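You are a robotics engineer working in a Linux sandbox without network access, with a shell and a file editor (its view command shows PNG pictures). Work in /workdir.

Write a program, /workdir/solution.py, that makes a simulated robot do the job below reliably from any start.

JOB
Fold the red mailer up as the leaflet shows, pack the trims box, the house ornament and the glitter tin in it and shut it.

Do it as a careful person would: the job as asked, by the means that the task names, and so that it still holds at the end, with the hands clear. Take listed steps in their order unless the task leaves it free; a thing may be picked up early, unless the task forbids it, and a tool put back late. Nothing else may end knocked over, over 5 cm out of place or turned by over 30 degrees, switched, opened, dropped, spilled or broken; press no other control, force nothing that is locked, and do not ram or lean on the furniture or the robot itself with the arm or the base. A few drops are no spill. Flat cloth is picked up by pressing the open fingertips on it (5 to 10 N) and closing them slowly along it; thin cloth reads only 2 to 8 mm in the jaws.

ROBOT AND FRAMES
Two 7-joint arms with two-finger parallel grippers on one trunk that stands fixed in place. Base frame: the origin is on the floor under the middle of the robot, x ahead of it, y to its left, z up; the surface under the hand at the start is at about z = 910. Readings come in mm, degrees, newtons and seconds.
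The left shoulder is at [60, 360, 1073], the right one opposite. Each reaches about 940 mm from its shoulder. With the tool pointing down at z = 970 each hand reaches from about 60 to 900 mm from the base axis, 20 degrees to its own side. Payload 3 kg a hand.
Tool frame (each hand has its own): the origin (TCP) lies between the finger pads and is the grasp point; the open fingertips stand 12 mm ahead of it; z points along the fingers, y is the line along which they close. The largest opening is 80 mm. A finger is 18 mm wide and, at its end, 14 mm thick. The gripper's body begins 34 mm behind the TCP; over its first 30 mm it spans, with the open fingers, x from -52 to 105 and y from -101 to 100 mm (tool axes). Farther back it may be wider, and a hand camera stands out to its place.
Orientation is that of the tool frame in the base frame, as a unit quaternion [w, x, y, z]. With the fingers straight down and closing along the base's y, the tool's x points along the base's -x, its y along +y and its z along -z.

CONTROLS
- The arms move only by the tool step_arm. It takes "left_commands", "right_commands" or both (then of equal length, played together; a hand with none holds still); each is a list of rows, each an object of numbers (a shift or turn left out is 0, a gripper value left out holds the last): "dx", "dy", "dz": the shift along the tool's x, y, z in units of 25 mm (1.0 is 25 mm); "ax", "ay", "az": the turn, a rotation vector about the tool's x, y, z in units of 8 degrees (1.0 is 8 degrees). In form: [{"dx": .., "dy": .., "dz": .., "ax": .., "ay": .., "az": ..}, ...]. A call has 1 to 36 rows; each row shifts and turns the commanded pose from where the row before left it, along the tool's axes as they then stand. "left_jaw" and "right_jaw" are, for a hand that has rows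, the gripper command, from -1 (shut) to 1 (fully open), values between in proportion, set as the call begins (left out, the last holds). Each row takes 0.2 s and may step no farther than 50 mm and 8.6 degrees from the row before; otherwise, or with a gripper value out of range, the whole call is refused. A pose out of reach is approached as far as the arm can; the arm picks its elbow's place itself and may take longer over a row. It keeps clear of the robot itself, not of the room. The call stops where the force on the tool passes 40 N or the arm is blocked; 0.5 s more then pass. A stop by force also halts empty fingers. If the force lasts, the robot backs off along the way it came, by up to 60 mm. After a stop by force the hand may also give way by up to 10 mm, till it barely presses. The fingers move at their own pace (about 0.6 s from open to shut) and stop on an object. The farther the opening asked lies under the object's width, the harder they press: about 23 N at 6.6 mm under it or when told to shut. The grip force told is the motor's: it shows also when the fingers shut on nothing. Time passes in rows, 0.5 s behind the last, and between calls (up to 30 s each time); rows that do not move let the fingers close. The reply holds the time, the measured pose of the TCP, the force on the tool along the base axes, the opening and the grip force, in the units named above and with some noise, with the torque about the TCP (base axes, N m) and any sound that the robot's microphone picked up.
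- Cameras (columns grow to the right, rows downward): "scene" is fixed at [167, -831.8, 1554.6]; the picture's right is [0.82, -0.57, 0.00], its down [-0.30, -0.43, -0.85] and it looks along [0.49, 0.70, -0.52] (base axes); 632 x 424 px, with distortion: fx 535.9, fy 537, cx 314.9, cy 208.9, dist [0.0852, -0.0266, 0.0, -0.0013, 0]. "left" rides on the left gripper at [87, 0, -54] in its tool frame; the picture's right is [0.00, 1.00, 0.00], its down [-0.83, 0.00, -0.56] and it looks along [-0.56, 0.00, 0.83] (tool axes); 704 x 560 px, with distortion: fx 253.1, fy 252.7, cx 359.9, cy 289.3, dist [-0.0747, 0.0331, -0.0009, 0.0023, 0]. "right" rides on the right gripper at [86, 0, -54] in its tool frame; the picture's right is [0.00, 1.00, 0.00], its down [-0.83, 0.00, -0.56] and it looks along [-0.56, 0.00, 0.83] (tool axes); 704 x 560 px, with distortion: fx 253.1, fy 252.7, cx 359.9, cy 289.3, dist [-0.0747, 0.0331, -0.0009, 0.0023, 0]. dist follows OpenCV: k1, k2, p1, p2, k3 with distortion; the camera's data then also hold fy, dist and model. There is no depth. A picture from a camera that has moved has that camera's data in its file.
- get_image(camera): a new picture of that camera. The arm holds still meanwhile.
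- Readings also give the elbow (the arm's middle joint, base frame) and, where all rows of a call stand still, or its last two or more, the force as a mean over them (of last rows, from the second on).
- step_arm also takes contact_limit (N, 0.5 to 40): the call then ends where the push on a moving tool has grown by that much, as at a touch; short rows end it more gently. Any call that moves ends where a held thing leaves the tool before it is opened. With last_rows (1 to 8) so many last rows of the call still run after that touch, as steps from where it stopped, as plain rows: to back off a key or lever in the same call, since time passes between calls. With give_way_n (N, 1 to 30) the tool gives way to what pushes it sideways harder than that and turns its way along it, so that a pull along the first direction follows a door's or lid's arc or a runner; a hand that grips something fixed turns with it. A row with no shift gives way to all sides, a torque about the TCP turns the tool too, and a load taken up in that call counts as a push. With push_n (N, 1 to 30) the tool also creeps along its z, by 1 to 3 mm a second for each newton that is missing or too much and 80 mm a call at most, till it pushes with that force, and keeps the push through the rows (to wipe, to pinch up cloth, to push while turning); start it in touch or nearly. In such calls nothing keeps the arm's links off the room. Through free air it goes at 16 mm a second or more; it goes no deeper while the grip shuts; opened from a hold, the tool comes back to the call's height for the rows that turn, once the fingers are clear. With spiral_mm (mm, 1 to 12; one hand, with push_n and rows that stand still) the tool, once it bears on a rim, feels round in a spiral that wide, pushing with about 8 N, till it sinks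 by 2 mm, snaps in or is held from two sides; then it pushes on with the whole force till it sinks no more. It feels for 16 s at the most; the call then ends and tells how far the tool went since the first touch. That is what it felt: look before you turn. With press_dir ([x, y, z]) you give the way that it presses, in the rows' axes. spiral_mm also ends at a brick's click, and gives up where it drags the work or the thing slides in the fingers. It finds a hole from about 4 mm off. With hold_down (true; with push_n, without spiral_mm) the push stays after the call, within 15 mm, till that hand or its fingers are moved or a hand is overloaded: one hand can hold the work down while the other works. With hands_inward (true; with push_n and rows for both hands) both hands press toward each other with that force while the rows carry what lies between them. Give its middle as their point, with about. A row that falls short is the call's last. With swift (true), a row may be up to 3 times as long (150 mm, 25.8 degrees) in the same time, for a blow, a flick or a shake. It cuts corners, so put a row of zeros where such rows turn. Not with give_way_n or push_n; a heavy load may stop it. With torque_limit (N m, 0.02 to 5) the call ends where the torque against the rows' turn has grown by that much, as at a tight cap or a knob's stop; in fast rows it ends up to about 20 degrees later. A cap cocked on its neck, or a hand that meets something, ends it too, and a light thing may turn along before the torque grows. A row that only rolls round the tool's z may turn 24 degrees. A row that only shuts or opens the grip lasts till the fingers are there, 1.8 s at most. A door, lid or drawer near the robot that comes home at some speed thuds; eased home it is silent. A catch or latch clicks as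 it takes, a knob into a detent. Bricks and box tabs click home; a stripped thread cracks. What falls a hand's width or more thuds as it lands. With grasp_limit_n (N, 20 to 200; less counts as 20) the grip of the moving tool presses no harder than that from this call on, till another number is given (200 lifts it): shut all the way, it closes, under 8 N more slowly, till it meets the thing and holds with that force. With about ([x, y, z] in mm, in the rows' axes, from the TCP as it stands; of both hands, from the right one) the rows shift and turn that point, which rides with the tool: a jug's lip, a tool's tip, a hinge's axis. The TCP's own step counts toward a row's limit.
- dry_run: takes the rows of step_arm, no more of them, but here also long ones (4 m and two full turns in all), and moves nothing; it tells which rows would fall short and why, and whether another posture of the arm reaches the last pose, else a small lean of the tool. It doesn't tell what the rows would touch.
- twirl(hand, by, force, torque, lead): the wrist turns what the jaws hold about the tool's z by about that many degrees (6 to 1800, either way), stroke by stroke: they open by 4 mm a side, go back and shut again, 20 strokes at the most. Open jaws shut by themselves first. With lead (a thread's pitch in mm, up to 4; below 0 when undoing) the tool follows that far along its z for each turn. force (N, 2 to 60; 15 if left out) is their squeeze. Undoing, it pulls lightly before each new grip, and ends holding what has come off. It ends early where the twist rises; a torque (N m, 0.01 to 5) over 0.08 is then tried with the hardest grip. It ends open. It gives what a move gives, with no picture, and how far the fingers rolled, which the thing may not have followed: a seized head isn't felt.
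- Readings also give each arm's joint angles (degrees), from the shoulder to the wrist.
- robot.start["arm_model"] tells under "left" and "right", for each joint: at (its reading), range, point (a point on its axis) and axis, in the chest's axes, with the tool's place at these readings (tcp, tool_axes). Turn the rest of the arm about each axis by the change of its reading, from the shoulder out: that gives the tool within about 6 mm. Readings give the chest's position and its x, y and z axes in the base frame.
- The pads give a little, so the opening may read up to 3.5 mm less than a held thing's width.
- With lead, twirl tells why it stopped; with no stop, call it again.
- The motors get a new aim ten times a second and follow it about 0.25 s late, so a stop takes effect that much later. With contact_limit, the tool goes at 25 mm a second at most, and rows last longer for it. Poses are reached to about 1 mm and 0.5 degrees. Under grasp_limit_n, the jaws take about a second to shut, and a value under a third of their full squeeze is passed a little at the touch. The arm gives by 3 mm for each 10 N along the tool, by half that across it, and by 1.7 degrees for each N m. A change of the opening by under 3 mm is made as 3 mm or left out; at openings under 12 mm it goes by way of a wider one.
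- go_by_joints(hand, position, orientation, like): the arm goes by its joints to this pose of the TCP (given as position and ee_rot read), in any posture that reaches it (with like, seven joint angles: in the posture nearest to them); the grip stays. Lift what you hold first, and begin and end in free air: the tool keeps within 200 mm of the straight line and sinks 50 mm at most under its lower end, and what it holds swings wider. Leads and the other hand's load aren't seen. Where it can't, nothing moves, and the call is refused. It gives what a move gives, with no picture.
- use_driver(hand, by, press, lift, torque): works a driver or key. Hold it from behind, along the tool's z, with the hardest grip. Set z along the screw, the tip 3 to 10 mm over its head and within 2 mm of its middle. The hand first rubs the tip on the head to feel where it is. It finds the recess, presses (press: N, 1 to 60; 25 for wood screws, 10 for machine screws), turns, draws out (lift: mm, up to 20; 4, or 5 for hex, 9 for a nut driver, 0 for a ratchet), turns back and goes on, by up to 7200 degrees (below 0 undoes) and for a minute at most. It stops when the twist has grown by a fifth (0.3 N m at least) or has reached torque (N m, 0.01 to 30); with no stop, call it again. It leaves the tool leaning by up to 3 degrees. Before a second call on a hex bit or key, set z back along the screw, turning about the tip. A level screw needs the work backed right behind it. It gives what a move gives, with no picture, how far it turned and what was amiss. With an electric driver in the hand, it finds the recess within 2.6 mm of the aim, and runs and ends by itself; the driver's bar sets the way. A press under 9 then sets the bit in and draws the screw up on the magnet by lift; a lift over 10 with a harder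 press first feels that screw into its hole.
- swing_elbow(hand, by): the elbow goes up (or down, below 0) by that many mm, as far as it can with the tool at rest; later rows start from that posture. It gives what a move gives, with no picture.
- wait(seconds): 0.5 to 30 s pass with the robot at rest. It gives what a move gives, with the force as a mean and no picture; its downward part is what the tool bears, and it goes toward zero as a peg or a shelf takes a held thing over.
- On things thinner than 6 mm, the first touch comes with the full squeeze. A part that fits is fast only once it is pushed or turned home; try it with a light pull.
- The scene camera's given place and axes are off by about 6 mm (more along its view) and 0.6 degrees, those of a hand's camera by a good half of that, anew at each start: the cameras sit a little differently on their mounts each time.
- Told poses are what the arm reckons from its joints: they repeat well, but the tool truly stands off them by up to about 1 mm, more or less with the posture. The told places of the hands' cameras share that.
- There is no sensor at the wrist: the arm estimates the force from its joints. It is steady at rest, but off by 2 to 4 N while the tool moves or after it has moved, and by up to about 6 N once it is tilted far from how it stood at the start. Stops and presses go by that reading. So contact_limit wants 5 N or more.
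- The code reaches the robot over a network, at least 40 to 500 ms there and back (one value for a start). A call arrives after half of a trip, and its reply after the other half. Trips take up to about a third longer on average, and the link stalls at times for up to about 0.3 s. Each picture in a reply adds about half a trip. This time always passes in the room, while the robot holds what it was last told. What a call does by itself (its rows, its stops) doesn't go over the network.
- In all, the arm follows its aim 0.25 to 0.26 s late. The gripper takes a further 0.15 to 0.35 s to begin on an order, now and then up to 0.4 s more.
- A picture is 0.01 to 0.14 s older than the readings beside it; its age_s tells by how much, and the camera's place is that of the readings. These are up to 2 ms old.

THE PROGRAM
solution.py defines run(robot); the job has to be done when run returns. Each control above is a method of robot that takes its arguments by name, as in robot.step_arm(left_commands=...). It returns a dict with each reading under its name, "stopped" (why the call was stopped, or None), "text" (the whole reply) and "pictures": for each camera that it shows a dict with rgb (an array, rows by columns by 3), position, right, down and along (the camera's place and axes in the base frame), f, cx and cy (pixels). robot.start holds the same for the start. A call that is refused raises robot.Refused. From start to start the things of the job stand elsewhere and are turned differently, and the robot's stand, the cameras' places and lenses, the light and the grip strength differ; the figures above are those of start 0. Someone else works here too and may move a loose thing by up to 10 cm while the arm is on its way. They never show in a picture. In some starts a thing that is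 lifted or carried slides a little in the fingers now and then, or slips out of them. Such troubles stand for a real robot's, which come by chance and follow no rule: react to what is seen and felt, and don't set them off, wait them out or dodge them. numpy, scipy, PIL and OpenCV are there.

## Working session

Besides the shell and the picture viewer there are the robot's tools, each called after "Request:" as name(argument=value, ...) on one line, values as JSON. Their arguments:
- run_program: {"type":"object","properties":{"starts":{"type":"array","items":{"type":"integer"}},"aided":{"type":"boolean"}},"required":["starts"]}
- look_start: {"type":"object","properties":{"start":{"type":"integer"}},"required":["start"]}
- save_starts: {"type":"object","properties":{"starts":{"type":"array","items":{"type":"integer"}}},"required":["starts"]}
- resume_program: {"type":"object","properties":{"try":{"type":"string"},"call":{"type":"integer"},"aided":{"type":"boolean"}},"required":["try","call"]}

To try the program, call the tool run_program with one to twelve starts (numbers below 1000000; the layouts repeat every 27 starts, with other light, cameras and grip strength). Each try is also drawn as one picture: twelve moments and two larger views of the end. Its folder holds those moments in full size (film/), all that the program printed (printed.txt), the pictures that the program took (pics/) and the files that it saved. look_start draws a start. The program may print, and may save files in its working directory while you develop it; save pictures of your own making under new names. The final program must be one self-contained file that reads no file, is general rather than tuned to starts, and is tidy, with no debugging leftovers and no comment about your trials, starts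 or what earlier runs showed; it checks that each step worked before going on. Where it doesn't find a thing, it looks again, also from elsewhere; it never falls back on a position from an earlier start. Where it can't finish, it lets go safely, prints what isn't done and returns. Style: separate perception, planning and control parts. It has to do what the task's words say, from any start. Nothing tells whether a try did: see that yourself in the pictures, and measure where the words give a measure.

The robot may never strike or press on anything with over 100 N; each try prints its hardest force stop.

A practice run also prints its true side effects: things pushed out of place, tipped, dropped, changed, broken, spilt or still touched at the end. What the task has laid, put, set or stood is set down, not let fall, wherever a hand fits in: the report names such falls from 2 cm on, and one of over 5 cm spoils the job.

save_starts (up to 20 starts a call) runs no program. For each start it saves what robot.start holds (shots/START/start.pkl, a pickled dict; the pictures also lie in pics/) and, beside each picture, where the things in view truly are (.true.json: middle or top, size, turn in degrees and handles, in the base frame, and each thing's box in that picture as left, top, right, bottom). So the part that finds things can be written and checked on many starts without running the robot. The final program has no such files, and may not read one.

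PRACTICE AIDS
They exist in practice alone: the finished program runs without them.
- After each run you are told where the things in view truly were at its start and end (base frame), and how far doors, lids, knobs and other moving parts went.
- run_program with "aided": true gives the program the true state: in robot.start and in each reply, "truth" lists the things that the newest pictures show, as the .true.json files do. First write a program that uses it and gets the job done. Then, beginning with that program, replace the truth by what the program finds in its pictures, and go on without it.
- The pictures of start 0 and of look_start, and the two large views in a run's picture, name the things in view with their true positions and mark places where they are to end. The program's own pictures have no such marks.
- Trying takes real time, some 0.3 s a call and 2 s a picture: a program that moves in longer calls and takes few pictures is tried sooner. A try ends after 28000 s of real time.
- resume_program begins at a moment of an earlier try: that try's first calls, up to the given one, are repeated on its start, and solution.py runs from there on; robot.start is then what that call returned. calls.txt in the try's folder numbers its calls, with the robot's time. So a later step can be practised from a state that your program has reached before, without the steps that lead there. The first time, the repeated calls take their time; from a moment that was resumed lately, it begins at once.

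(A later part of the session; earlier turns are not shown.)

```bash
cd /workdir; cat src/p4_poses.py src/p4_room.py
```

```text
# =================================================================================================
# Planning: tool poses in the mailer's frame, written for the right hand and the right side
# =================================================================================================

LOOKOUTS = (placed((160, -110, 235), downward(-45, 35)), placed((130, -130, 280), downward(-75, 25)))
LOBBY = (240, -85, 185)                          # a place where the hand can turn freely
FRONT_PAD = (-HALF_FINGER, 0, TIP)               # the fingertips' edge on the side without camera
REAR_PAD = (HALF_FINGER, 0, TIP)                 # and the one on the camera's side


def folded(*creases):
    """The move of the last panel in a chain of (crease, angle)."""
    pose = np.eye(4)
    for name, angle in creases:
        pose = pose @ crease_turn(name if name in PANELS else f"right {name}", angle)
    return pose


def sweep(start, end, step):
    """Angles from the start to the end, no more than a step apart."""
    return np.linspace(start, end, int(np.ceil(abs(end - start) / step)) + 1)


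def tipped(roll, pivot, pitch=0.0):
    """The mailer rolled up about the line u = pivot, and pitched up about its front crease."""
    return turn("y", roll * np.sign(pivot), (pivot, 0, 0)) @ turn("x", pitch, (0, FRONT_V, 0))


BASE_HOLD = placed((58, 25, CARD), downward(-90, -15), FRONT_PAD)
MIDDLE_HOLD = placed((30, -12, CARD), downward(-90, 2), REAR_PAD)
FLAP_HOLD = placed((205, 0, CARD), downward(0, 15), REAR_PAD)
TOP_HOLD = turn("y", -8, (96, 0, 70.9)) @ placed((96, 0, 70.9), pointing((-1, 0, 0), (0, 0, 1)), FRONT_PAD)

FRONT_FINGER = (HALF_FINGER, OPEN / 2, TIP)


def front_lift(angle, gap=0.0):
    """One open finger behind the front wall; while that lies flat, it comes from under the rim."""
    lean = np.interp(angle, (15, 60), (40, 3))
    slope, overlap = min(lean, 90 - angle), np.interp(angle, (15, 50), (15.5, 12.5))
    rim = apply(folded(("front", angle)), (80, FRONT_V - FRONT_HEIGHT, -gap))
    return placed(rim + overlap * np.array([0, sin(slope), -cos(slope)]),
                  turn("x", lean) @ downward(0, 25), FRONT_FINGER)


def front_pinch(u, angle, height=34.0, pitch=0.0):
    """The front wall between the fingers, from above."""
    return folded(("front", angle - 90)) @ placed((u, FRONT_V, CARD / 2 + height), downward(0, pitch))


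def wing_pinch(bend, lag=0.0, skew=5.0, v=183.0):
    """A wing between the fingers, from the side, in the lid's frame."""
    axes = turn("x", -lag) @ turn("z", skew) @ pointing((-1, 0, 0), (0, 1, 0))
    return folded(("wing", bend)) @ placed((113, v, CARD / 2), axes)


def lid_lever(angle):
    """One open finger, from the side, behind the wing of a lid that is in line with the back wall."""
    axes = turn("y", -9) @ turn("x", min(angle, 90)) @ wing_pinch(0)
    return placed(apply(folded(("back", angle)), (116, BACK_V + 121, 0)), axes, (-HALF_FINGER, OPEN / 2, 0))


def back_press(angle):
    """The shut fingers on the outside of the back wall."""
    return placed(apply(folded(("back", angle)), (30, BACK_V + 59, 0)), downward(90, 8), FRONT_PAD)


def back_ear_pinch(angle, wall, skew=38.0):
    axes = turn("z", -skew) @ pointing((0, -1, 0), (1, 0, 0))
    return folded(("back", wall), ("back ear", angle)) @ placed((137, 100, CARD / 2), axes)


def front_ear_pinch(angle, wall):
    axes = pointing((0, 1, 0), (-1, 0, 0))
    return folded(("front", wall), ("front ear", angle)) @ placed((130, -100, CARD / 2), axes)


def ear_press(wall, angle):
    """The back of one open finger on the outside of the "front" or "back" wall's ear."""
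    ear = folded((wall, 87), (f"{wall} ear", angle))
    if wall == "back":
        axes = downward(-90, np.interp(angle, (100, 150), (37, 42)), -10)
        return placed(apply(ear, (EAR_U + 28, BACK_V + 49, 0)), axes, (-HALF_FINGER, OPEN / 2 + FINGER, TIP))
    return placed(apply(ear, (EAR_U + 32, FRONT_V - 45, 0)), downward(-90, -3, -15),
                  (HALF_FINGER, OPEN / 2 + FINGER, TIP))


ROLL_OPENING = 50.0


def side_roll(angle):
    """The inner fingertip behind the side flap, whose end points that far round from the counter.
    Up to 90 degrees the whole flap rises; from there on its inner wall rolls in."""
    lean = np.interp(angle, (0, 55, 130, 180, 200), (55, 40, 40, 10, 0))
    axes = downward(-90, np.interp(angle, (70, 110), (0, 18)), -lean)
    v = np.interp(angle, (65, 100, 150, 200), (0, -18, -18, -7))
    if angle <= 90:
        finger = (np.interp(angle, (70, 90), (0, HALF_FINGER)), ROLL_OPENING / 2 + FINGER, TIP)
        return placed(apply(folded(("outer", angle)), (OUTER_U + 122, v, 0)), axes, finger)
    hinge = flat_pose(OUTER_U - np.interp(angle, (90, 180), (0, 4)), v, 69.4, 0) @ turn("y", -angle)
    radius = np.interp(angle, (90, 125, 150, 180, 240), (52, 48, 35, 31, 45))
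    finger = (HALF_FINGER, ROLL_OPENING / 2 + np.interp(angle + lean, (165, 185), (FINGER, 0)), TIP)
    return placed(apply(hinge, (radius, 0, -CARD / 2)), axes, finger)


def side_catch(roll, pivot, angle, gap):
    """The fingertip that far under the side flap of a mailer that is rolled up."""
    point = apply(tipped(roll, pivot) @ folded(("outer", angle)), (OUTER_U + 122, 0, -gap))
    return placed(point, side_roll(roll + angle), (0, ROLL_OPENING / 2 + FINGER, TIP))


def side_pinch(opening, z, pitch=9.0):
    """The rolled side wall between the fingers, the outer one on its outer face."""
    return placed((100.5 - opening / 2, -2.5, z), downward(-90, pitch))


def lid_prop(angle):
    """The shut fingers behind the top of the upright lid, which leans with the back wall."""
    return placed((35, BACK_V + CARD / 2 + 206 * cos(angle) / sin(angle), 207), downward(-90, 28), REAR_PAD)


def wing_press(angle):
    """The tip of one open finger on the outside of the wing of the upright lid."""
    wing = folded(("back", np.interp(angle, (60, 120), (89.5, 87.5))),
                  ("lid", np.interp(angle, (0, 15, 60, 110, 170), (0, 4, 2, -3, -9))), ("wing", angle))
    axes = downward(-90, np.interp(angle, (0, 140), (0, 40)), -18)
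    tip = np.array(corners((-HALF_FINGER, HALF_FINGER), (OPEN / 2, OPEN / 2 + FINGER), (TIP,)))
    stand_off = (apply(axes, tip - tip.mean(0)) @ wing[:3, 2]).max()
    point = apply(wing, (WING_U + np.interp(angle, (0, 90), (42, 36)), LID_V + 56, -stand_off))
    return placed(point, axes, tip.mean(0))


def tuck_fork(lid, angle, lead):
    """The tuck flap between the fingers, which lead its turn by that much."""
    axes = turn("x", lead) @ pointing((0, -1, 0), (1, 0, 0))
    return folded(("back", 89), ("lid", lid), ("tuck", angle)) @ placed((0, TUCK_V + 44, CARD / 2), axes)


def tuck_steer(lid):
    """The shut fingers on the tuck flap, which they fold in as they bring the lid down."""
    angle = np.interp(lid, (-2, 14, 28, 48, 58, 71), (38, 58, 80, 114, 115, 110))
    point = apply(folded(("back", 89), ("lid", lid), ("tuck", angle)), (-15, TUCK_V + 33, 0))
    return placed(point, downward(90, -np.interp(lid + angle, (45, 100, 170), (20, 35, 86))), FRONT_PAD)


def lid_press(angle):
    """The shut fingers on top of the lid, near its front."""
    return placed(apply(folded(("back", 89), ("lid", angle)), (0, TUCK_V - 16, 0)), downward(90, -14), FRONT_PAD)


def fold_reached(pose, tool_point, wall):
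    """How far the "front" or "back" wall is folded while that point of the tool presses on it."""
    _, v, z = apply(pose, tool_point)
    return bearing(v - BACK_V if wall == "back" else FRONT_V - v, z - CARD / 2) + 1.5


SLOTS = {"trims box": -1, "house ornament": 1, "glitter tin": 0}


def slot_pose(name):
    """Where a thing is let go. The hand is wider than the box, so it leans in for the outer two,
    which come to stand on their inner edges."""
    side = SLOTS[name]
    if not side:
        return shift(0, 3, 19.5)
    return turn("y", -20 * side, (29 * side, 0, CARD)) @ shift(54 * side, 3, CARD + 0.5)


# =================================================================================================
# Planning: room for the work, for sliding the blank and for moving the things
# =================================================================================================

EDGE_TO_BASE = 93.0                              # leaves the front wall's rim out over the edge
BLANK_MIDDLE = np.array([0, 55.0, 0])
SHOULDERS = {hand: np.array([60, -360 * side, 1073]) for hand, side in SIDES.items()}
WORK_SPACE = (                                   # (u, v, v, z): what the folding needs, from z up
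    (242, -58, 58, 0), (176, -78, 78, 0), (148, -124, 205, 0), (86, -124, 290, 0),
    (425, -30, 60, 65), (310, -200, 210, 65), (240, -200, 260, 65))


def hand_points(opening):
    points = np.vstack([wire_points(part, 5) for part in hand_parts(opening)])
    return points[np.unique(np.round(points / (9, 9, 12)), axis=0, return_index=True)[1]]


def thing_points(name):
    """Points all over a thing's footprint."""
    return wire_points(np.array([(x, y, 0) for x, y in THINGS[name][::len(THINGS[name]) // 6 + 1]]), 7)


def work_space_points():
    points = [(a, b, z) for u, v0, v1, z in WORK_SPACE for a in sweep(-u, u, 14) for b in sweep(v0, v1, 14)]
    return np.array(points)


class Room:
    """The counter with its front edge and the heights of what stands on it."""

    def __init__(self, grid, heights, z, edge):
        self.grid, self.z, self.edge = grid, z, edge
        self.heights = np.where(self.inland(grid.points(z)) > 24, heights, 0)
        self.distances = np.array([ndimage.distance_transform_edt(self.heights <= level) for level in LEVELS])

    def inland(self, points):
        """How far points lie behind the counter's edge."""
        return points[..., 0] - self.edge[0] - self.edge[1] * points[..., 1]

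    def edge_pose(self, y, inland):
        """The pose of a mailer that faces the edge from that far behind it."""
        return flat_pose(self.edge[0] + self.edge[1] * y + inland, y, self.z, -90 - bearing(1, self.edge[1]))

    def footprint(self, name, pose):
        return self.grid.cover([apply(pose, [(x, y, 0) for x, y in THINGS[name]])])

    def without(self, things):
        """The room with the things, and their blurred borders in the map, taken out."""
        heights = self.heights.copy()
        for name, pose in things.items():
            heights[ndimage.distance_transform_edt(~self.footprint(name, pose)) * self.grid.cell < 22] = 0
        return Room(self.grid, heights, self.z, self.edge)

    def holding(self, things, state=None):
        """The room with the things, and the mailer in that state, put in."""
        heights = self.heights.copy()
        for name, pose in things.items():
            heights = np.maximum(heights, self.footprint(name, pose) * THING_HEIGHT)
        for pose, (*_, outline) in zip(panel_poses(state) if state else [], PANELS.values()):
            points = apply(pose, [(u, v, CARD) for u, v in outline])
            heights = np.maximum(heights, self.grid.cover([points]) * (points[:, 2].max() - self.z))
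        return Room(self.grid, heights, self.z, self.edge)

    def gaps(self, points):
        """For each point, the level distance to the nearest thing that reaches up to it."""
        level = np.maximum(np.searchsorted(LEVELS, points[..., 2] - self.z) - 1, 0)
        cell = np.clip(np.rint(self.grid.index(points)).astype(int), 0, np.array(self.heights.shape) - 1)
        return self.distances[level, cell[..., 0], cell[..., 1]] * self.grid.cell

    def clearance(self, poses, points):
        """The least gap round points that ride on each of the poses."""
        poses = np.array(poses)
        return self.gaps(points @ poses[:, :3, :3].transpose(0, 2, 1) + poses[:, None, :3, 3]).min(1)


def strain(hand, pose):
    """How awkward a tool pose is for the arm: 0 if easy, over 1 if likely out of its reach."""
    arm = apply(pose, (0, 0, -WRIST)) - SHOULDERS[hand]
    azimuth = (lean_and_azimuth(pose, hand)[1] - bearing(arm[0], arm[1])) * -SIDES[hand]
    stretch = np.linalg.norm(arm) + 0.2 * max(arm[2] - 80, 0)
    return max(0, (stretch - 700) / 85, (380 - stretch) / 100, (abs(azimuth - 100) - 115) / 40)


def choose_work_pose(room, inland=EDGE_TO_BASE):
    """Where along the counter's edge the folding has the most room."""
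    points = work_space_points()

    def cost(y):
        return np.log1p(np.exp(-room.gaps(apply(room.edge_pose(y, inland), points)) / 10).sum()) + abs(y - 70) / 100

    return room.edge_pose(min(range(0, 201, 5), key=cost), inland)


def plan_slide(room, start, goal):
    """The poses through which the flat blank is best slid, on the counter and clear of the rest."""
    rim = np.column_stack([RIMS.points, np.zeros(len(RIMS.points))])[RIMS.cut][::3]
    a, b = apply(start, BLANK_MIDDLE), apply(goal, BLANK_MIDDLE)
    swing = wrap(yaw_of(goal) - yaw_of(start))
    shares = sweep(0, 1, 1 / max(np.linalg.norm(b - a) / 12, abs(swing) / 3, 3))
    best = (np.inf, None)
    for bulge in itertools.product(range(-90, 91, 15), range(-120, 121, 20), (0,)):
        middles = a + np.outer(shares, b - a) + np.outer(np.minimum(1.5 * sin(180 * shares), 1), bulge)
        poses = [flat_pose(*middle, yaw_of(start) + swing * share) @ shift(*-BLANK_MIDDLE)
                 for middle, share in zip(middles, shares)]
        cost = (np.maximum(20 - room.clearance(poses, rim), 0) ** 2).mean() + np.linalg.norm(bulge) / 8
        cost += (np.maximum(90 - room.inland(middles), 0) ** 2).mean()
        best = min(best, (cost, poses), key=lambda pair: pair[0])
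    return best[1]


NOTCHES = (((144.3, -55.4), (1, -1)), ((144.3, 55.4), (1, 1)), ((82.3, 220.9), (1, 1)))


NOTCH_OPENING = 30.0


def notch_pose(notch, side, azimuth, gap):
    """One finger in an inner corner of the blank, that far from both rims. The other rests on the
    card and so keeps it just off the counter, on which it would stick."""
    corner, out = np.array(NOTCHES[notch]) * (side, 1)
    along_x, along_y = np.sign(out @ downward(azimuth)[:2, :2])
    axes = downward(azimuth) @ turn("x", 2.7 * along_y)
    return placed((*(corner + out * gap), CARD - 1.4), axes,
                  (-along_x * HALF_FINGER, along_y * NOTCH_OPENING / 2, TIP))


def plan_strokes(room, path):
    """Ways to begin a slide with the blank caged between two fingers in opposite notches, the best
    first: (how many poses of the path it gets through, hand: (notch, side, azimuth))."""
    points = hand_points(NOTCH_OPENING)
    costs = {}
    for hand, notch, side, azimuth in itertools.product(SIDES, range(3), (1, -1), range(0, 360, 90)):
        poses = [pose @ notch_pose(notch, side, azimuth, 0) for pose in path]
        cost = np.maximum([max(strain(hand, pose), strain(hand, raised(pose, 50))) for pose in poses],
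                          1.2 - room.clearance(poses, points) / 25)
        costs[hand, notch, side, azimuth] = np.maximum.accumulate(cost), np.array(poses)[:, :3, 3]
    ways = []
    for (left, (left_cost, left_at)), (right, (right_cost, right_at)) in itertools.product(costs.items(), repeat=2):
        if (left[0], right[0]) == ("left", "right") and left[2] != right[2] and (left[1] == 0) != (right[1] == 0):
            crossing = np.maximum.accumulate(1 - (left_at[:, 1] - right_at[:, 1] - 60) / 120)
            cost = np.max([left_cost, right_cost, crossing], 0)
            count = np.count_nonzero(cost < 1)
            if count > 2:
                facing = sum(abs(wrap(yaw_of(path[count // 2]) + way[3] - 180)) for way in (left, right))
                merit = count / len(path) + 0.5 * (count == len(path)) - 0.3 * cost[count - 1] - facing / 2000
                ways.append((merit - 0.03 * (left[1] + right[1]), count, {"left": left[1:], "right": right[1:]}))
    return [way[1:] for way in sorted(ways, key=lambda way: -way[0])]


GRASP_OPENING = 70.0


def plain_grasp(name, azimuth):
    """The grasp, in the thing's frame, with which it can be put into the box."""
    return placed((0, -5 * (name == "house ornament"), 8), downward(azimuth, 7), (0, 0, TIP))


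def grasp_choices(name, plain):
    """(cost, grasp in the thing's frame) of the plain grasps, or of all."""
    round_thing = name == "glitter tin"
    for end in range(0, 360, 15) if round_thing else (-90, 90):
        yield 0.0, plain_grasp(name, end)
        skews = (0,) if round_thing else (0, -12, 12, -24, 24)
        for skew, pitch, roll in [] if plain else itertools.product(skews, (0, -15, 20, 35), (0, -8, 8)):
            height = 2 + HALF_FINGER * abs(sin(pitch)) + (GRASP_OPENING / 2 + FINGER) * abs(sin(roll))
            point = (0, -5 * (name == "house ornament"), height)
            yield (0.1 + abs(skew) / 40 + abs(pitch) / 120 + abs(roll) / 14,
                   placed(point, downward(end + skew, pitch, roll), (0, 0, TIP)))


def way_down(pose):
    """The poses through which the hand comes down to a grasp or a release."""
    return [raised(backed(pose, 50), 45), raised(backed(pose, 20), 12), pose]


def awkwardness(room, hand, pose, points):
    """The cost of working in a pose, from its strain and its clearance; over 3 it is no option."""
    poses = way_down(pose)
    worst, gap = max(strain(hand, each) for each in poses), room.clearance(poses, points).min()
    return np.inf if worst > 1.15 or gap < 5 else worst ** 2 + max(30 - gap, 0) ** 2 / 350


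def plan_grasps(room, name, pose, plain):
    """(hand, grasp in the thing's frame) of the grasps that have room, the best first."""
    points = hand_points(GRASP_OPENING)
    ways = [(cost + awkwardness(room, hand, pose @ grasp, points) + abs(wrap(yaw_of(pose @ grasp) - 180)) / 600
             + 0.3 * (hand == "left"), hand, grasp) for cost, grasp in grasp_choices(name, plain)
            for hand, side in SIDES.items() if side * (pose[1, 3] - 120) < 100]
    return [way[1:] for way in sorted(ways, key=lambda way: way[0]) if way[0] < 3]


def plan_parking(room, later, taken, name, pose, hand, grasp):
    """Poses to set a thing down in, the best first. room: as it is now; later: as it will be when
    the thing is fetched; taken: a Room in which the places that have to stay free stand high."""
    points, foot = hand_points(GRASP_OPENING), thing_points(name)
    spots = [room.edge_pose(y, inland) @ turn("z", yaw) for inland in range(60, 420, 20)
             for y in range(-420, 560, 20) for yaw in range(0, 360, 45)]
    gaps = np.minimum(taken.clearance(spots, foot), room.clearance(spots, foot) - 8)
    ways = []
    for spot, gap in zip(spots, gaps):
        if gap > 8 and abs(wrap(yaw_of(spot @ grasp) - yaw_of(pose @ grasp))) < 120 and strain(hand, spot @ grasp) < 1:
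            cost = awkwardness(room, hand, spot @ grasp, points)
            if cost < 3:
                cost += min(awkwardness(later, hand, spot @ plain_grasp(name, end), points) for end in (-90, 90))
                ways.append((cost + max(30 - gap, 0) / 25 + np.linalg.norm(spot[:2, 3] - pose[:2, 3]) / 400, spot))
    return [spot for cost, spot in sorted(ways, key=lambda way: way[0]) if cost < 5]


def plan_route(room, hand, start, end, points, detours=()):
    """A low way for the hand from start to end: up as far as it takes, and round by a detour."""
    best = (np.inf, [end])
    for lift, detour in itertools.product((0, 35, 70, 110, 160, 220), (None, *detours)):
        height = min(start[2, 3], end[2, 3]) + lift
        marks = [start, end] if detour is None else [start, make_pose(detour, start), make_pose(detour, end), end]
        marks = [raised(mark, max(height - mark[2, 3], 0)) for mark in marks] + [end]
        poses = [pose for a, b in zip([start, *marks], marks) for pose in between(a, b, hand, 25, 12)]
        cost = np.maximum(22 - room.clearance(poses, points), 0) ** 2 / 40
        cost = cost.sum() + 20 * max(0, max(strain(hand, mark) for mark in marks) - 0.9)
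        best = min(best, (cost + lift / 100 + (detour is not None), marks), key=lambda pair: pair[0])
    return best[1]
```

```bash
cd /workdir; cat last.sh; sed -n '/^== 6/,/^== FAILED/p' runs/091_start2/log.txt | cut -c1-210 | head -70
```

```text
# bash last.sh RUN [tail] [pattern]: the log without single moves
for d in /workdir/runs/$1*; do echo "-- $(basename $d) $(grep -a '^Trying' $d/printed.txt | cut -c1-150 | tr '\n' ' ')"; grep -v '^  \.#' $d/log.txt | grep -E "${3:-.}" | tail -n ${2:-200} | cut -c1-${W:-190}; done
== 6 roll the right wall in call 245 t=449
  .#247 t=454 hold_front>approach:1371 l p[ 476  385 1096] F[-2  0  0] w35.9 lfe=71 rfe=68 lbe=70 rbe=71 | [ -6 -29   2 146   2  54 -96]
  .#249 t=456 hold_front>approach:1373 l p[ 500  189 1016] F[-1  3  0] w35.9 fw=80 lfe=71 lbe=70 bw=77 rfe=68 rbe=71 | [  2 -13  20 144   2  40 -69]
 #250 hold_front>check_place 0.90 [559 145 -90] err [ 0.1 -1.2 -0.5] f=80+0 b=77+1 rfe=68-0 rbe=71+0 lfe=71+1 lbe=70+1
  .#252 t=459 roll_first_side>hold_front:1408 l p[501 190 946] F[-1  0  0] w35.9 fw=80 lfe=71 lbe=70 bw=77 rfe=68 rbe=71 | [  1  -5  21 148  -3  28 -66]
  .#253 t=461 hold_front>shut_on_card:1400 l p[501 191 946] F[-1  0  2] w2.8 fw=80 lfe=71 lbe=70 bw=77 rfe=68 | [  1  -5  21 148  -3  28 -66]
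  .#255 t=464 roll_first_side>raise_side:1775 r p[ 472  -96 1096] F[0 3 2] w50.1 fw=80 lfe=71 lbe=70 bw=77 rfe=68 | [ 59 -22 -35 143  52  44 -12]
  .#257 t=467 roll_first_side>raise_side:1776 r p[ 558 -134 1035] F[0 2 1] w50.1 fw=80 lfe=71 lbe=70 bw=77 rfe=68 | [ 59   1 -47 130  64  57 -28]
  .#259 t=470 roll_first_side>raise_side:1777 l p[ 500  210 1002] F[-3  0 -1] w2.8 fw=70 lfe=71 low=4 lbe=70 bw=77 lwt=2 rfe=68 | [  8 -14   9 149  30  34 -96]
  .#260 t=472 roll_first_side>raise_side:1778 r p[557 -97 998] F[0 1 1] w50.1 fw=70 lfe=71 low=4 lbe=70 bw=77 lwt=2 rfe=68 rbe=71 | [ 60   8 -44 129  72  56 -32]
  .#262 t=476 roll_first_side>raise_side:1779 r p[ 557  -44 1004] F[ 0  0 -1] w49.9 l p[500 191 945] F[-3  3  7] w2.8 riw=6 fw=80 lfe=71 rwt=7 row=58 rfe=81 rbe=77 lbe=70 bw=73 | [ 64   9 -40 125  63  48 -18] [
  .#263 t=477 roll_first_side:1739 l p[505 190 946] F[-4  4  4] w2.8 riw=6 fw=89 lfe=71 rwt=6 row=59 lbe=70 rbe=77 rfe=86 bw=73 | [  1  -2  20 141   0  40 -70]
  .#265 t=483 roll_first_side:1740 r p[550  47 998] F[0 2 4] w50.4 rwt=53 riw=12 fw=89 row=90 rfe=89 lfe=71 rbe=93 lbe=70 bw=73 | [ 81  16 -41 123  54  22  -7]
  .#266 t=485 roll_first_side>let_go:1413 l p[504 190 946] F[-3  2  0] w19.8 rwt=54 riw=12 fw=89 row=90 rfe=89 lfe=71 rbe=93 lbe=70 bw=73 | [  2  -2  20 141   0  40 -70]
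  .#267 t=487 roll_first_side>let_go:1414 l p[ 505  190 1004] F[-2  0  0] w19.8 rwt=56 riw=10 row=89 rfe=89 rbe=93 fw=88 lfe=71 lbe=70 bw=73 | [  8  -8  12 138   2  49 -71]
  .#269 t=493 roll_first_side:1743 l p[ 576  209 1201] F[-2  0  0] w0.0 rwt=58 riw=9 row=89 rfe=89 rbe=92 fw=88 bw=73 | [ -7 -21  23 129   0  43  16]
  .#271 t=495 roll_first_side:1744 l p[ 722  178 1132] F[-3 -1  0] w0.0 rwt=59 riw=8 row=88 rfe=89 rbe=91 fw=88 bw=73 | [ -8  10  26 106 -20  38  29]
  .#273 t=499 roll_first_side:1745 l p[ 614  179 1131] F[-1  3  2] w0.0 rwt=59 riw=8 tf=1 row=89 rfe=89 rbe=89 l=5 fw=87 bw=90 | [ -7  -9  26 128  -9  33  25]
  .#275 t=505 roll_first_side>lock_side:1786 r p[556  51 957] F[1 2 1] w50.4 row=90 riw=50 rwt=99 rfe=89 rbe=89 tf=1 l=4 fw=87 bw=91 | [ 95  32 -56 115  24  35  28]
  .#276 t=506 roll_first_side>lock_side:1788 r p[556  63 958] F[0 2 0] w38.4 riw=44 row=90 rwt=98 rfe=89 rbe=89 tf=1 fw=87 bw=91 l=4 | [ 94  33 -56 113  24  37  29]
  .#277 t=508 roll_first_side>lock_side:1788 r p[556  58 958] F[ 0  2 -1] w28.1 riw=54 row=89 rwt=98 rfe=89 rbe=89 tf=1 fw=87 bw=91 l=4 | [ 94  33 -56 114  24  36  29]
  .#278 t=510 roll_first_side>lock_side:1789 r p[556  52 957] F[1 4 2] w20.9 riw=66 row=89 rwt=95 rfe=89 rbe=89 tf=1 l=4 bw=91 fw=87 | [ 89  32 -53 109  27  46  24]
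  .#279 t=511 roll_first_side>lock_side:1791 r p[556  51 957] F[1 6 2] w18.9 riw=76 row=89 rwt=88 rfe=89 rbe=89 tf=1 l=4 bw=91 fw=87 | [ 89  32 -53 110  28  46  24]
  .#280 t=514 roll_first_side>lock_side:1794 r p[556  51 957] F[ 0  4 -1] w24.2 riw=77 row=88 rwt=85 rfe=89 rbe=89 tf=1 l=4 fw=87 bw=91 | [ 89  32 -53 110  28  46  24]
  .#281 t=516 roll_first_side>lock_side:1791 r p[556  51 958] F[0 1 1] w16.3 riw=87 row=89 rwt=80 rfe=89 rbe=89 tf=1 l=4 fw=87 bw=91 | [ 89  31 -53 110  28  45  24]
  .#282 t=517 roll_first_side>lock_side:1794 r p[556  51 957] F[-1  3  0] w21.6 riw=78 row=88 rwt=84 rfe=89 rbe=89 tf=1 fw=87 l=3 bw=91 | [ 89  32 -53 110  28  46  24]
  .#283 t=519 roll_first_side>lock_side:1791 r p[556  52 958] F[-1  3  1] w15.0 riw=93 row=89 rwt=76 rfe=89 rbe=89 tf=1 l=4 fw=87 bw=91 | [ 89  31 -53 110  28  45  24]
  .#284 t=521 roll_first_side>lock_side:1794 r p[556  51 957] F[-1  3 -1] w20.5 riw=85 row=88 rwt=78 rfe=89 rbe=89 tf=1 l=3 fw=87 bw=91 | [ 89  32 -53 110  28  46  24]
  .#285 t=524 roll_first_side>lock_side:1791 r p[556  51 958] F[-2  3  1] w13.6 riw=99 row=89 rwt=73 rfe=89 rbe=89 tf=1 l=3 fw=87 bw=91 | [ 89  31 -53 110  28  45  24]
  .#286 t=525 roll_first_side>lock_side:1794 r p[556  52 957] F[-1  3 -1] w18.4 riw=102 row=89 rwt=71 rfe=89 rbe=89 tf=1 l=3 bw=91 fw=87 | [ 89  32 -53 110  28  46  24]
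  .#287 t=528 roll_first_side>lock_side:1791 r p[555  51 958] F[-2  2  0] w9.9 riw=109 row=89 rwt=69 rfe=89 rbe=89 tf=1 l=4 bw=91 fw=87 | [ 89  32 -53 110  28  46  24]
  .#288 t=529 roll_first_side>lock_side:1797 r p[555  49 952] F[-1  3  4] w14.0 row=89 riw=109 rwt=69 rfe=89 rbe=89 tf=1 l=4 fw=87 bw=91 | [ 89  32 -53 110  27  46  24]
  .#289 t=531 roll_first_side>lock_side:1798 r p[555  50 952] F[-2  2  4] w9.9 riw=109 row=89 rwt=69 rfe=89 rbe=89 tf=1 l=4 fw=87 bw=91 | [ 89  32 -53 110  27  46  24]
  .#290 t=532 lock_side>press_tabs:1810 r p[556  50 951] F[-6 -1 20] w9.9 riw=109 row=89 rwt=69 rfe=89 rbe=89 tf=1 l=4 fw=87 bw=91 | [ 88  32 -52 110  27  46  24]
  .#291 t=534 lock_side>press_tabs:1810 r p[556  50 951] F[-8 -3 28] w9.9 riw=109 row=89 rwt=69 rfe=89 rbe=89 tf=1 l=4 fw=87 bw=91 | [ 88  32 -52 110  27  46  24]
  .#292 t=535 lock_side>press_tabs:1810 r p[556  50 951] F[-6 -1 30] w9.9 riw=109 row=89 rwt=69 rfe=89 rbe=89 tf=1 l=4 fw=87 bw=91 | [ 88  32 -52 110  27  46  24]
  .#293 t=537 lock_side>press_tabs:1810 r p[556  50 951] F[-6  0 30] w9.9 riw=109 row=89 rwt=69 rfe=89 rbe=89 tf=1 l=4 fw=87 bw=91 | [ 88  32 -52 110  27  46  24]
  .#294 t=538 lock_side>press_tabs:1810 r p[556  50 951] F[-6  0 30] w9.9 riw=109 row=89 rwt=69 rfe=89 rbe=89 tf=1 l=4 fw=87 bw=91 | [ 88  32 -52 110  27  46  24]
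  .#295 t=540 lock_side>press_tabs:1810 r p[556  50 951] F[-6  0 30] w9.9 riw=109 row=89 rwt=69 rfe=89 rbe=89 tf=1 l=4 fw=87 bw=91 | [ 88  32 -52 110  27  46  24]
  .#296 t=542 lock_side>press_tabs:1810 r p[556  50 951] F[-6  0 30] w9.9 riw=109 row=89 rwt=69 rfe=89 rbe=89 tf=1 l=4 fw=87 bw=91 | [ 88  32 -52 110  27  46  24]
  .#297 t=543 lock_side>press_tabs:1810 r p[556  50 951] F[-6  0 30] w9.9 riw=109 row=89 rwt=69 rfe=89 rbe=89 tf=1 l=4 fw=87 bw=91 | [ 88  32 -52 110  27  46  24]
  .#298 t=545 lock_side>press_tabs:1815 r p[556  50 951] F[-1  4  5] w9.9 riw=109 row=89 rwt=69 rfe=89 rbe=89 tf=1 l=4 fw=87 bw=91 | [ 88  32 -52 110  27  46  24]
  .#299 t=547 roll_first_side>lock_side:1797 r p[556  50 952] F[-1  2  4] w14.3 riw=107 row=89 rwt=69 rfe=89 rbe=89 tf=1 l=4 bw=91 fw=87 | [ 88  32 -52 110  27  46  24]
  .#300 t=548 roll_first_side>lock_side:1798 r p[555  49 952] F[-1  3  3] w9.2 riw=110 row=90 rwt=69 rfe=89 rbe=89 tf=1 l=4 fw=87 bw=91 | [ 88  32 -52 110  27  46  24]
  .#301 t=550 lock_side>press_tabs:1810 r p[556  49 950] F[-5  1 15] w9.4 riw=97 row=89 rwt=82 rfe=89 rbe=89 tf=1 l=4 fw=87 bw=91 | [ 88  32 -52 110  27  45  24]
  #301 lock_side>press_tabs:1810  heard: click, click
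  .#302 t=552 lock_side>press_tabs:1810 r p[556  49 949] F[-8 -1 27] w9.4 riw=91 row=89 rwt=88 rfe=89 rbe=89 tf=1 l=4 fw=87 bw=91 | [ 88  32 -52 110  27  45  24]
  .#303 t=553 lock_side>press_tabs:1810 r p[556  49 949] F[-9 -1 30] w9.7 riw=91 row=89 rfe=89 rwt=89 rbe=89 tf=1 l=4 fw=87 bw=91 | [ 88  32 -52 110  27  45  24]
  .#304 t=555 lock_side>press_tabs:1815 r p[556  49 950] F[-1  3  0] w9.4 riw=91 row=89 rfe=89 rwt=89 rbe=89 tf=1 l=4 fw=87 bw=91 | [ 88  32 -52 110  27  45  24]
  .#305 t=557 lock_side>let_go:1413 r p[556  49 950] F[0 2 0] w29.4 row=89 riw=91 rwt=88 rfe=89 rbe=89 tf=1 l=4 fw=87 bw=91 | [ 88  32 -52 110  26  45  25]
  .#306 t=559 lock_side>let_go:1414 r p[ 547   50 1009] F[1 1 0] w29.4 rwt=88 tf=1 riw=91 row=89 rfe=89 rbe=89 l=4 fw=87 bw=91 | [ 68  17 -29 109   3  49  40]
  .#308 t=562 roll_first_side:1747 l p[ 532  299 1186] F[-2 -1  2] w0.0 rfe=89 rwt=88 row=89 riw=91 rbe=89 fw=87 bw=91 | [ -4 -31  11 141   4  41   4]
  .#310 t=566 look>retire:1379 r p[ 447  -14 1144] F[0 3 1] w29.4 rwt=88 lfe=71 rfe=89 row=89 riw=91 lbe=70 fw=87 | [ 72 -25 -30 143 -23  25  14]
  #311 go_by_joints retire>take_posture:1260  [  5 -26  36 142  36  28 -29] [ -5 -31  12 141   4  41   4]
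  .#313 t=574 look>retire:1379 l p[ 450  305 1144] F[-2  0 -1] w0.0 lfe=71 rwt=88 rfe=89 row=89 riw=91 fw=87 lbe=70 | [ 21 -47 -19 157  13  41 -49]
 #315 check_side>look 0.93 [615 155 -91] err [-0.3 -1.4  0.4] f=87+18 rt=88+5 ri=91+3 lfe=71+1 lbe=70+1
== 7 roll the left wall in call 315 t=574
  .#317 t=580 hold_front>approach:1371 r p[ 527  -85 1095] F[1 1 0] w35.4 rwt=88 rfe=89 row=89 riw=91 rbe=89 lfe=71 | [ -1   7  30 105   4  82 -61]
  .#319 t=583 hold_front>approach:1373 r p[ 572  124 1024] F[1 0 1] w35.4 fw=87 rwt=88 rfe=89 riw=91 row=89 rbe=89 bw=90 lfe=71 | [ 22  44  30  64  -9  87 -41]
 #320 hold_front>check_place 0.39 [615 155 -91] err [-10.3 -12.4  -5.6] f=87+18 rt=88+5 ri=91+3 lfe=71+1
  .#322 t=586 centre_box>hold_front:1408 r p[572 125 955] F[0 1 1] w35.4 fw=88 rfe=89 riw=91 row=89 rwt=88 rbe=89 bw=90 lfe=71 lbe=70 | [ 22  46  29  70 -10  79 -42]
  .#323 t=588 hold_front>shut_on_card:1400 r p[573 126 957] F[0 1 4] w5.3 fw=91 rfe=89 riw=91 row=89 rwt=88 rbe=89 bw=87 lfe=71 l=-1 lbe=70 | [ 22  46  29  71 -10  78 -42]
  .#325 t=591 roll_second_side>centre_box:1626 r p[519 115 957] F[3 2 5] w5.3 fw=91 rfe=89 riw=91 row=89 rwt=88 rbe=89 bw=87 lfe=71 l=-1 lbe=70 | [ 19  36  31  88  -8  70 -40]
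  .#326 t=593 centre_box>let_go:1413 r p[519 115 957] F[0 1 0] w29.4 fw=91 rfe=89 riw=91 row=89 rwt=88 rbe=89 bw=87 lfe=71 lbe=70 | [ 18  36  32  88  -8  70 -40]
  .#327 t=594 centre_box>let_go:1414 r p[ 534  115 1011] F[ 0  2 -1] w29.4 fw=91 rwt=88 rfe=89 riw=91 row=89 rbe=89 bw=87 lfe=71 | [ 19  36  32  80  -7  79 -41]
  .#329 t=600 look>retire:1379 r p[ 451  -16 1144] F[0 2 0] w29.4 rwt=88 lfe=71 rfe=89 row=89 riw=91 lbe=70 | [  5 -26  36 142  36  28 -30]
  .#330 t=601 look>retire:1379 l p[ 449  304 1143] F[-1  2  1] w0.0 rwt=88 lfe=71 rfe=89 row=89 riw=91 lbe=70 | [ 21 -47 -18 158  13  40 -48]
 #332 centre_box>look 0.92 [581 144 -85] err [ 0.4 -1.7 -0.2] rt=88+4 ri=91+3 lfe=71+2 lbe=70+1
  .#334 t=607 hold_front>approach:1371 r p[ 518 -102 1094] F[0 0 0] w35.4 rwt=88 rfe=89 row=89 riw=91 lfe=71 rbe=89 | [ -1   4  29 108   5  82 -68]
  .#336 t=610 hold_front>approach:1373 r p[ 541   83 1013] F[-1  1  0] w35.4 rwt=88 rfe=89 fw=91 riw=91 row=89 rbe=89 bw=87 lfe=71 | [ 15  33  33  84  -7  79 -48]
```

```bash
cd /workdir; grep -n "press_tabs" runs/091_start10/log.txt | cut -c1-200; echo; grep -n "press_tabs" runs/091_start7/log.txt | cut -c1-200
```

```text
208:  .#321 t=453 lock_side>press_tabs:1810 r p[568 104 952] F[-3 -3 14] w9.0 riw=109 row=90 rwt=70 rbe=89 rfe=89 tf=1 l=3 bw=91 fw=85 | [ 53  28 -11 100  -1  45  45]
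209:  .#322 t=454 lock_side>press_tabs:1810 r p[568 104 952] F[-6 -6 24] w9.2 riw=108 row=90 rwt=71 rbe=89 rfe=89 tf=1 l=3 bw=91 fw=85 | [ 53  28 -11 100  -1  45  45]
210:  .#323 t=455 lock_side>press_tabs:1810 r p[568 104 951] F[-7 -8 26] w9.2 riw=103 row=90 rwt=76 rbe=89 rfe=89 tf=1 l=3 bw=91 fw=85 | [ 53  28 -11 100  -1  45  45]
211:  .#324 t=456 lock_side>press_tabs:1810 r p[568 104 951] F[-5 -6 29] w9.4 riw=100 row=90 rwt=80 rbe=89 rfe=89 tf=1 l=3 bw=91 fw=87 | [ 53  28 -11 100  -1  44  45]
212:  #324 lock_side>press_tabs:1810  heard: click, click
213:  .#325 t=458 lock_side>press_tabs:1810 r p[568 104 950] F[-6 -6 30] w9.4 riw=100 row=90 rwt=80 rbe=89 rfe=89 tf=1 l=3 bw=91 fw=87 | [ 53  28 -11 100  -1  44  45]
214:  .#326 t=459 lock_side>press_tabs:1815 r p[567 104 951] F[0 0 0] w9.2 riw=99 row=89 rwt=80 rbe=89 rfe=89 tf=1 l=4 bw=91 fw=87 | [ 53  28 -11 100  -1  45  45]
257:  .#387 t=553 lock_side>press_tabs:1810 l p[569 295 950] F[-4 -1 17] w9.2 liw=99 low=90 lfe=89 lwt=81 lbe=89 fw=89 bw=89 rwt=80 rfe=89 | [ 16   1  -8 140  -2  30   8]
258:  .#388 t=554 lock_side>press_tabs:1810 l p[569 295 950] F[-8  0 29] w9.2 liw=99 low=90 lfe=89 lwt=81 lbe=89 fw=89 bw=89 rwt=80 rfe=89 | [ 16   1  -8 140  -2  30   8]
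259:  .#389 t=556 lock_side>press_tabs:1815 l p[569 295 950] F[ 1 -2  4] w9.2 liw=99 low=90 lfe=89 lwt=81 lbe=89 fw=89 bw=89 rwt=80 rfe=89 | [ 16   1  -8 140  -2  30   8]

229:  .#348 t=499 lock_side>press_tabs:1810 r p[559   5 951] F[-2 -1 17] w9.1 riw=110 row=90 rwt=69 rbe=89 rfe=89 l=3 bw=91 fw=85 | [ 90  29 -56 116  27  43  19]
230:  .#349 t=500 lock_side>press_tabs:1810 r p[560   5 951] F[-6 -4 29] w9.3 riw=110 row=90 rwt=69 rbe=89 rfe=89 l=3 bw=91 fw=85 | [ 89  29 -55 116  27  42  19]
231:  .#350 t=501 lock_side>press_tabs:1810 r p[560   5 951] F[-6 -5 31] w9.3 riw=109 row=89 rwt=70 rbe=89 rfe=89 l=3 bw=91 fw=85 | [ 89  29 -55 116  27  43  19]
232:  .#351 t=502 lock_side>press_tabs:1810 r p[560   5 951] F[-3 -2 28] w9.3 riw=109 row=89 rwt=70 rbe=89 rfe=89 l=3 bw=91 fw=85 | [ 89  29 -55 116  27  43  19]
233:  .#352 t=504 lock_side>press_tabs:1810 r p[560   5 951] F[-3 -3 30] w9.3 riw=109 row=89 rwt=70 rbe=89 rfe=89 l=3 bw=91 fw=85 | [ 89  29 -55 116  27  42  19]
234:  .#353 t=505 lock_side>press_tabs:1810 r p[560   5 949] F[-3 -2 26] w9.4 riw=92 row=89 rbe=89 rwt=87 rfe=89 l=3 bw=91 fw=85 | [ 89  29 -55 116  27  43  19]
235:  #353 lock_side>press_tabs:1810  heard: click, click
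236:  .#354 t=506 lock_side>press_tabs:1810 r p[560   5 949] F[-4 -3 30] w9.4 riw=91 row=89 rbe=89 rwt=88 rfe=89 l=3 bw=91 fw=87 | [ 89  29 -55 116  27  42  19]
237:  .#355 t=507 lock_side>press_tabs:1815 r p[559   5 950] F[0 0 1] w9.4 riw=91 row=89 rbe=89 rwt=88 rfe=89 l=3 bw=91 fw=87 | [ 90  29 -56 116  26  43  20]
289:  .#425 t=624 lock_side>press_tabs:1810 l p[556 196 950] F[-4  3 18] w9.8 liw=95 low=89 lfe=89 lwt=85 lbe=89 fw=89 bw=89 rwt=87 rfe=89 | [ -1   3  19 138  -8  31  26]
290:  .#426 t=625 lock_side>press_tabs:1810 l p[556 196 949] F[-5  3 28] w9.9 liw=90 low=89 lfe=89 lwt=90 lbe=89 fw=89 bw=89 rwt=87 rfe=89 | [ -1   3  19 138  -8  31  26]
291:  .#427 t=626 lock_side>press_tabs:1815 l p[556 196 949] F[1 1 3] w9.6 liw=90 low=89 lfe=89 lwt=90 lbe=89 fw=89 bw=89 rwt=87 rfe=89 | [  0   3  19 138  -8  31  25]
```

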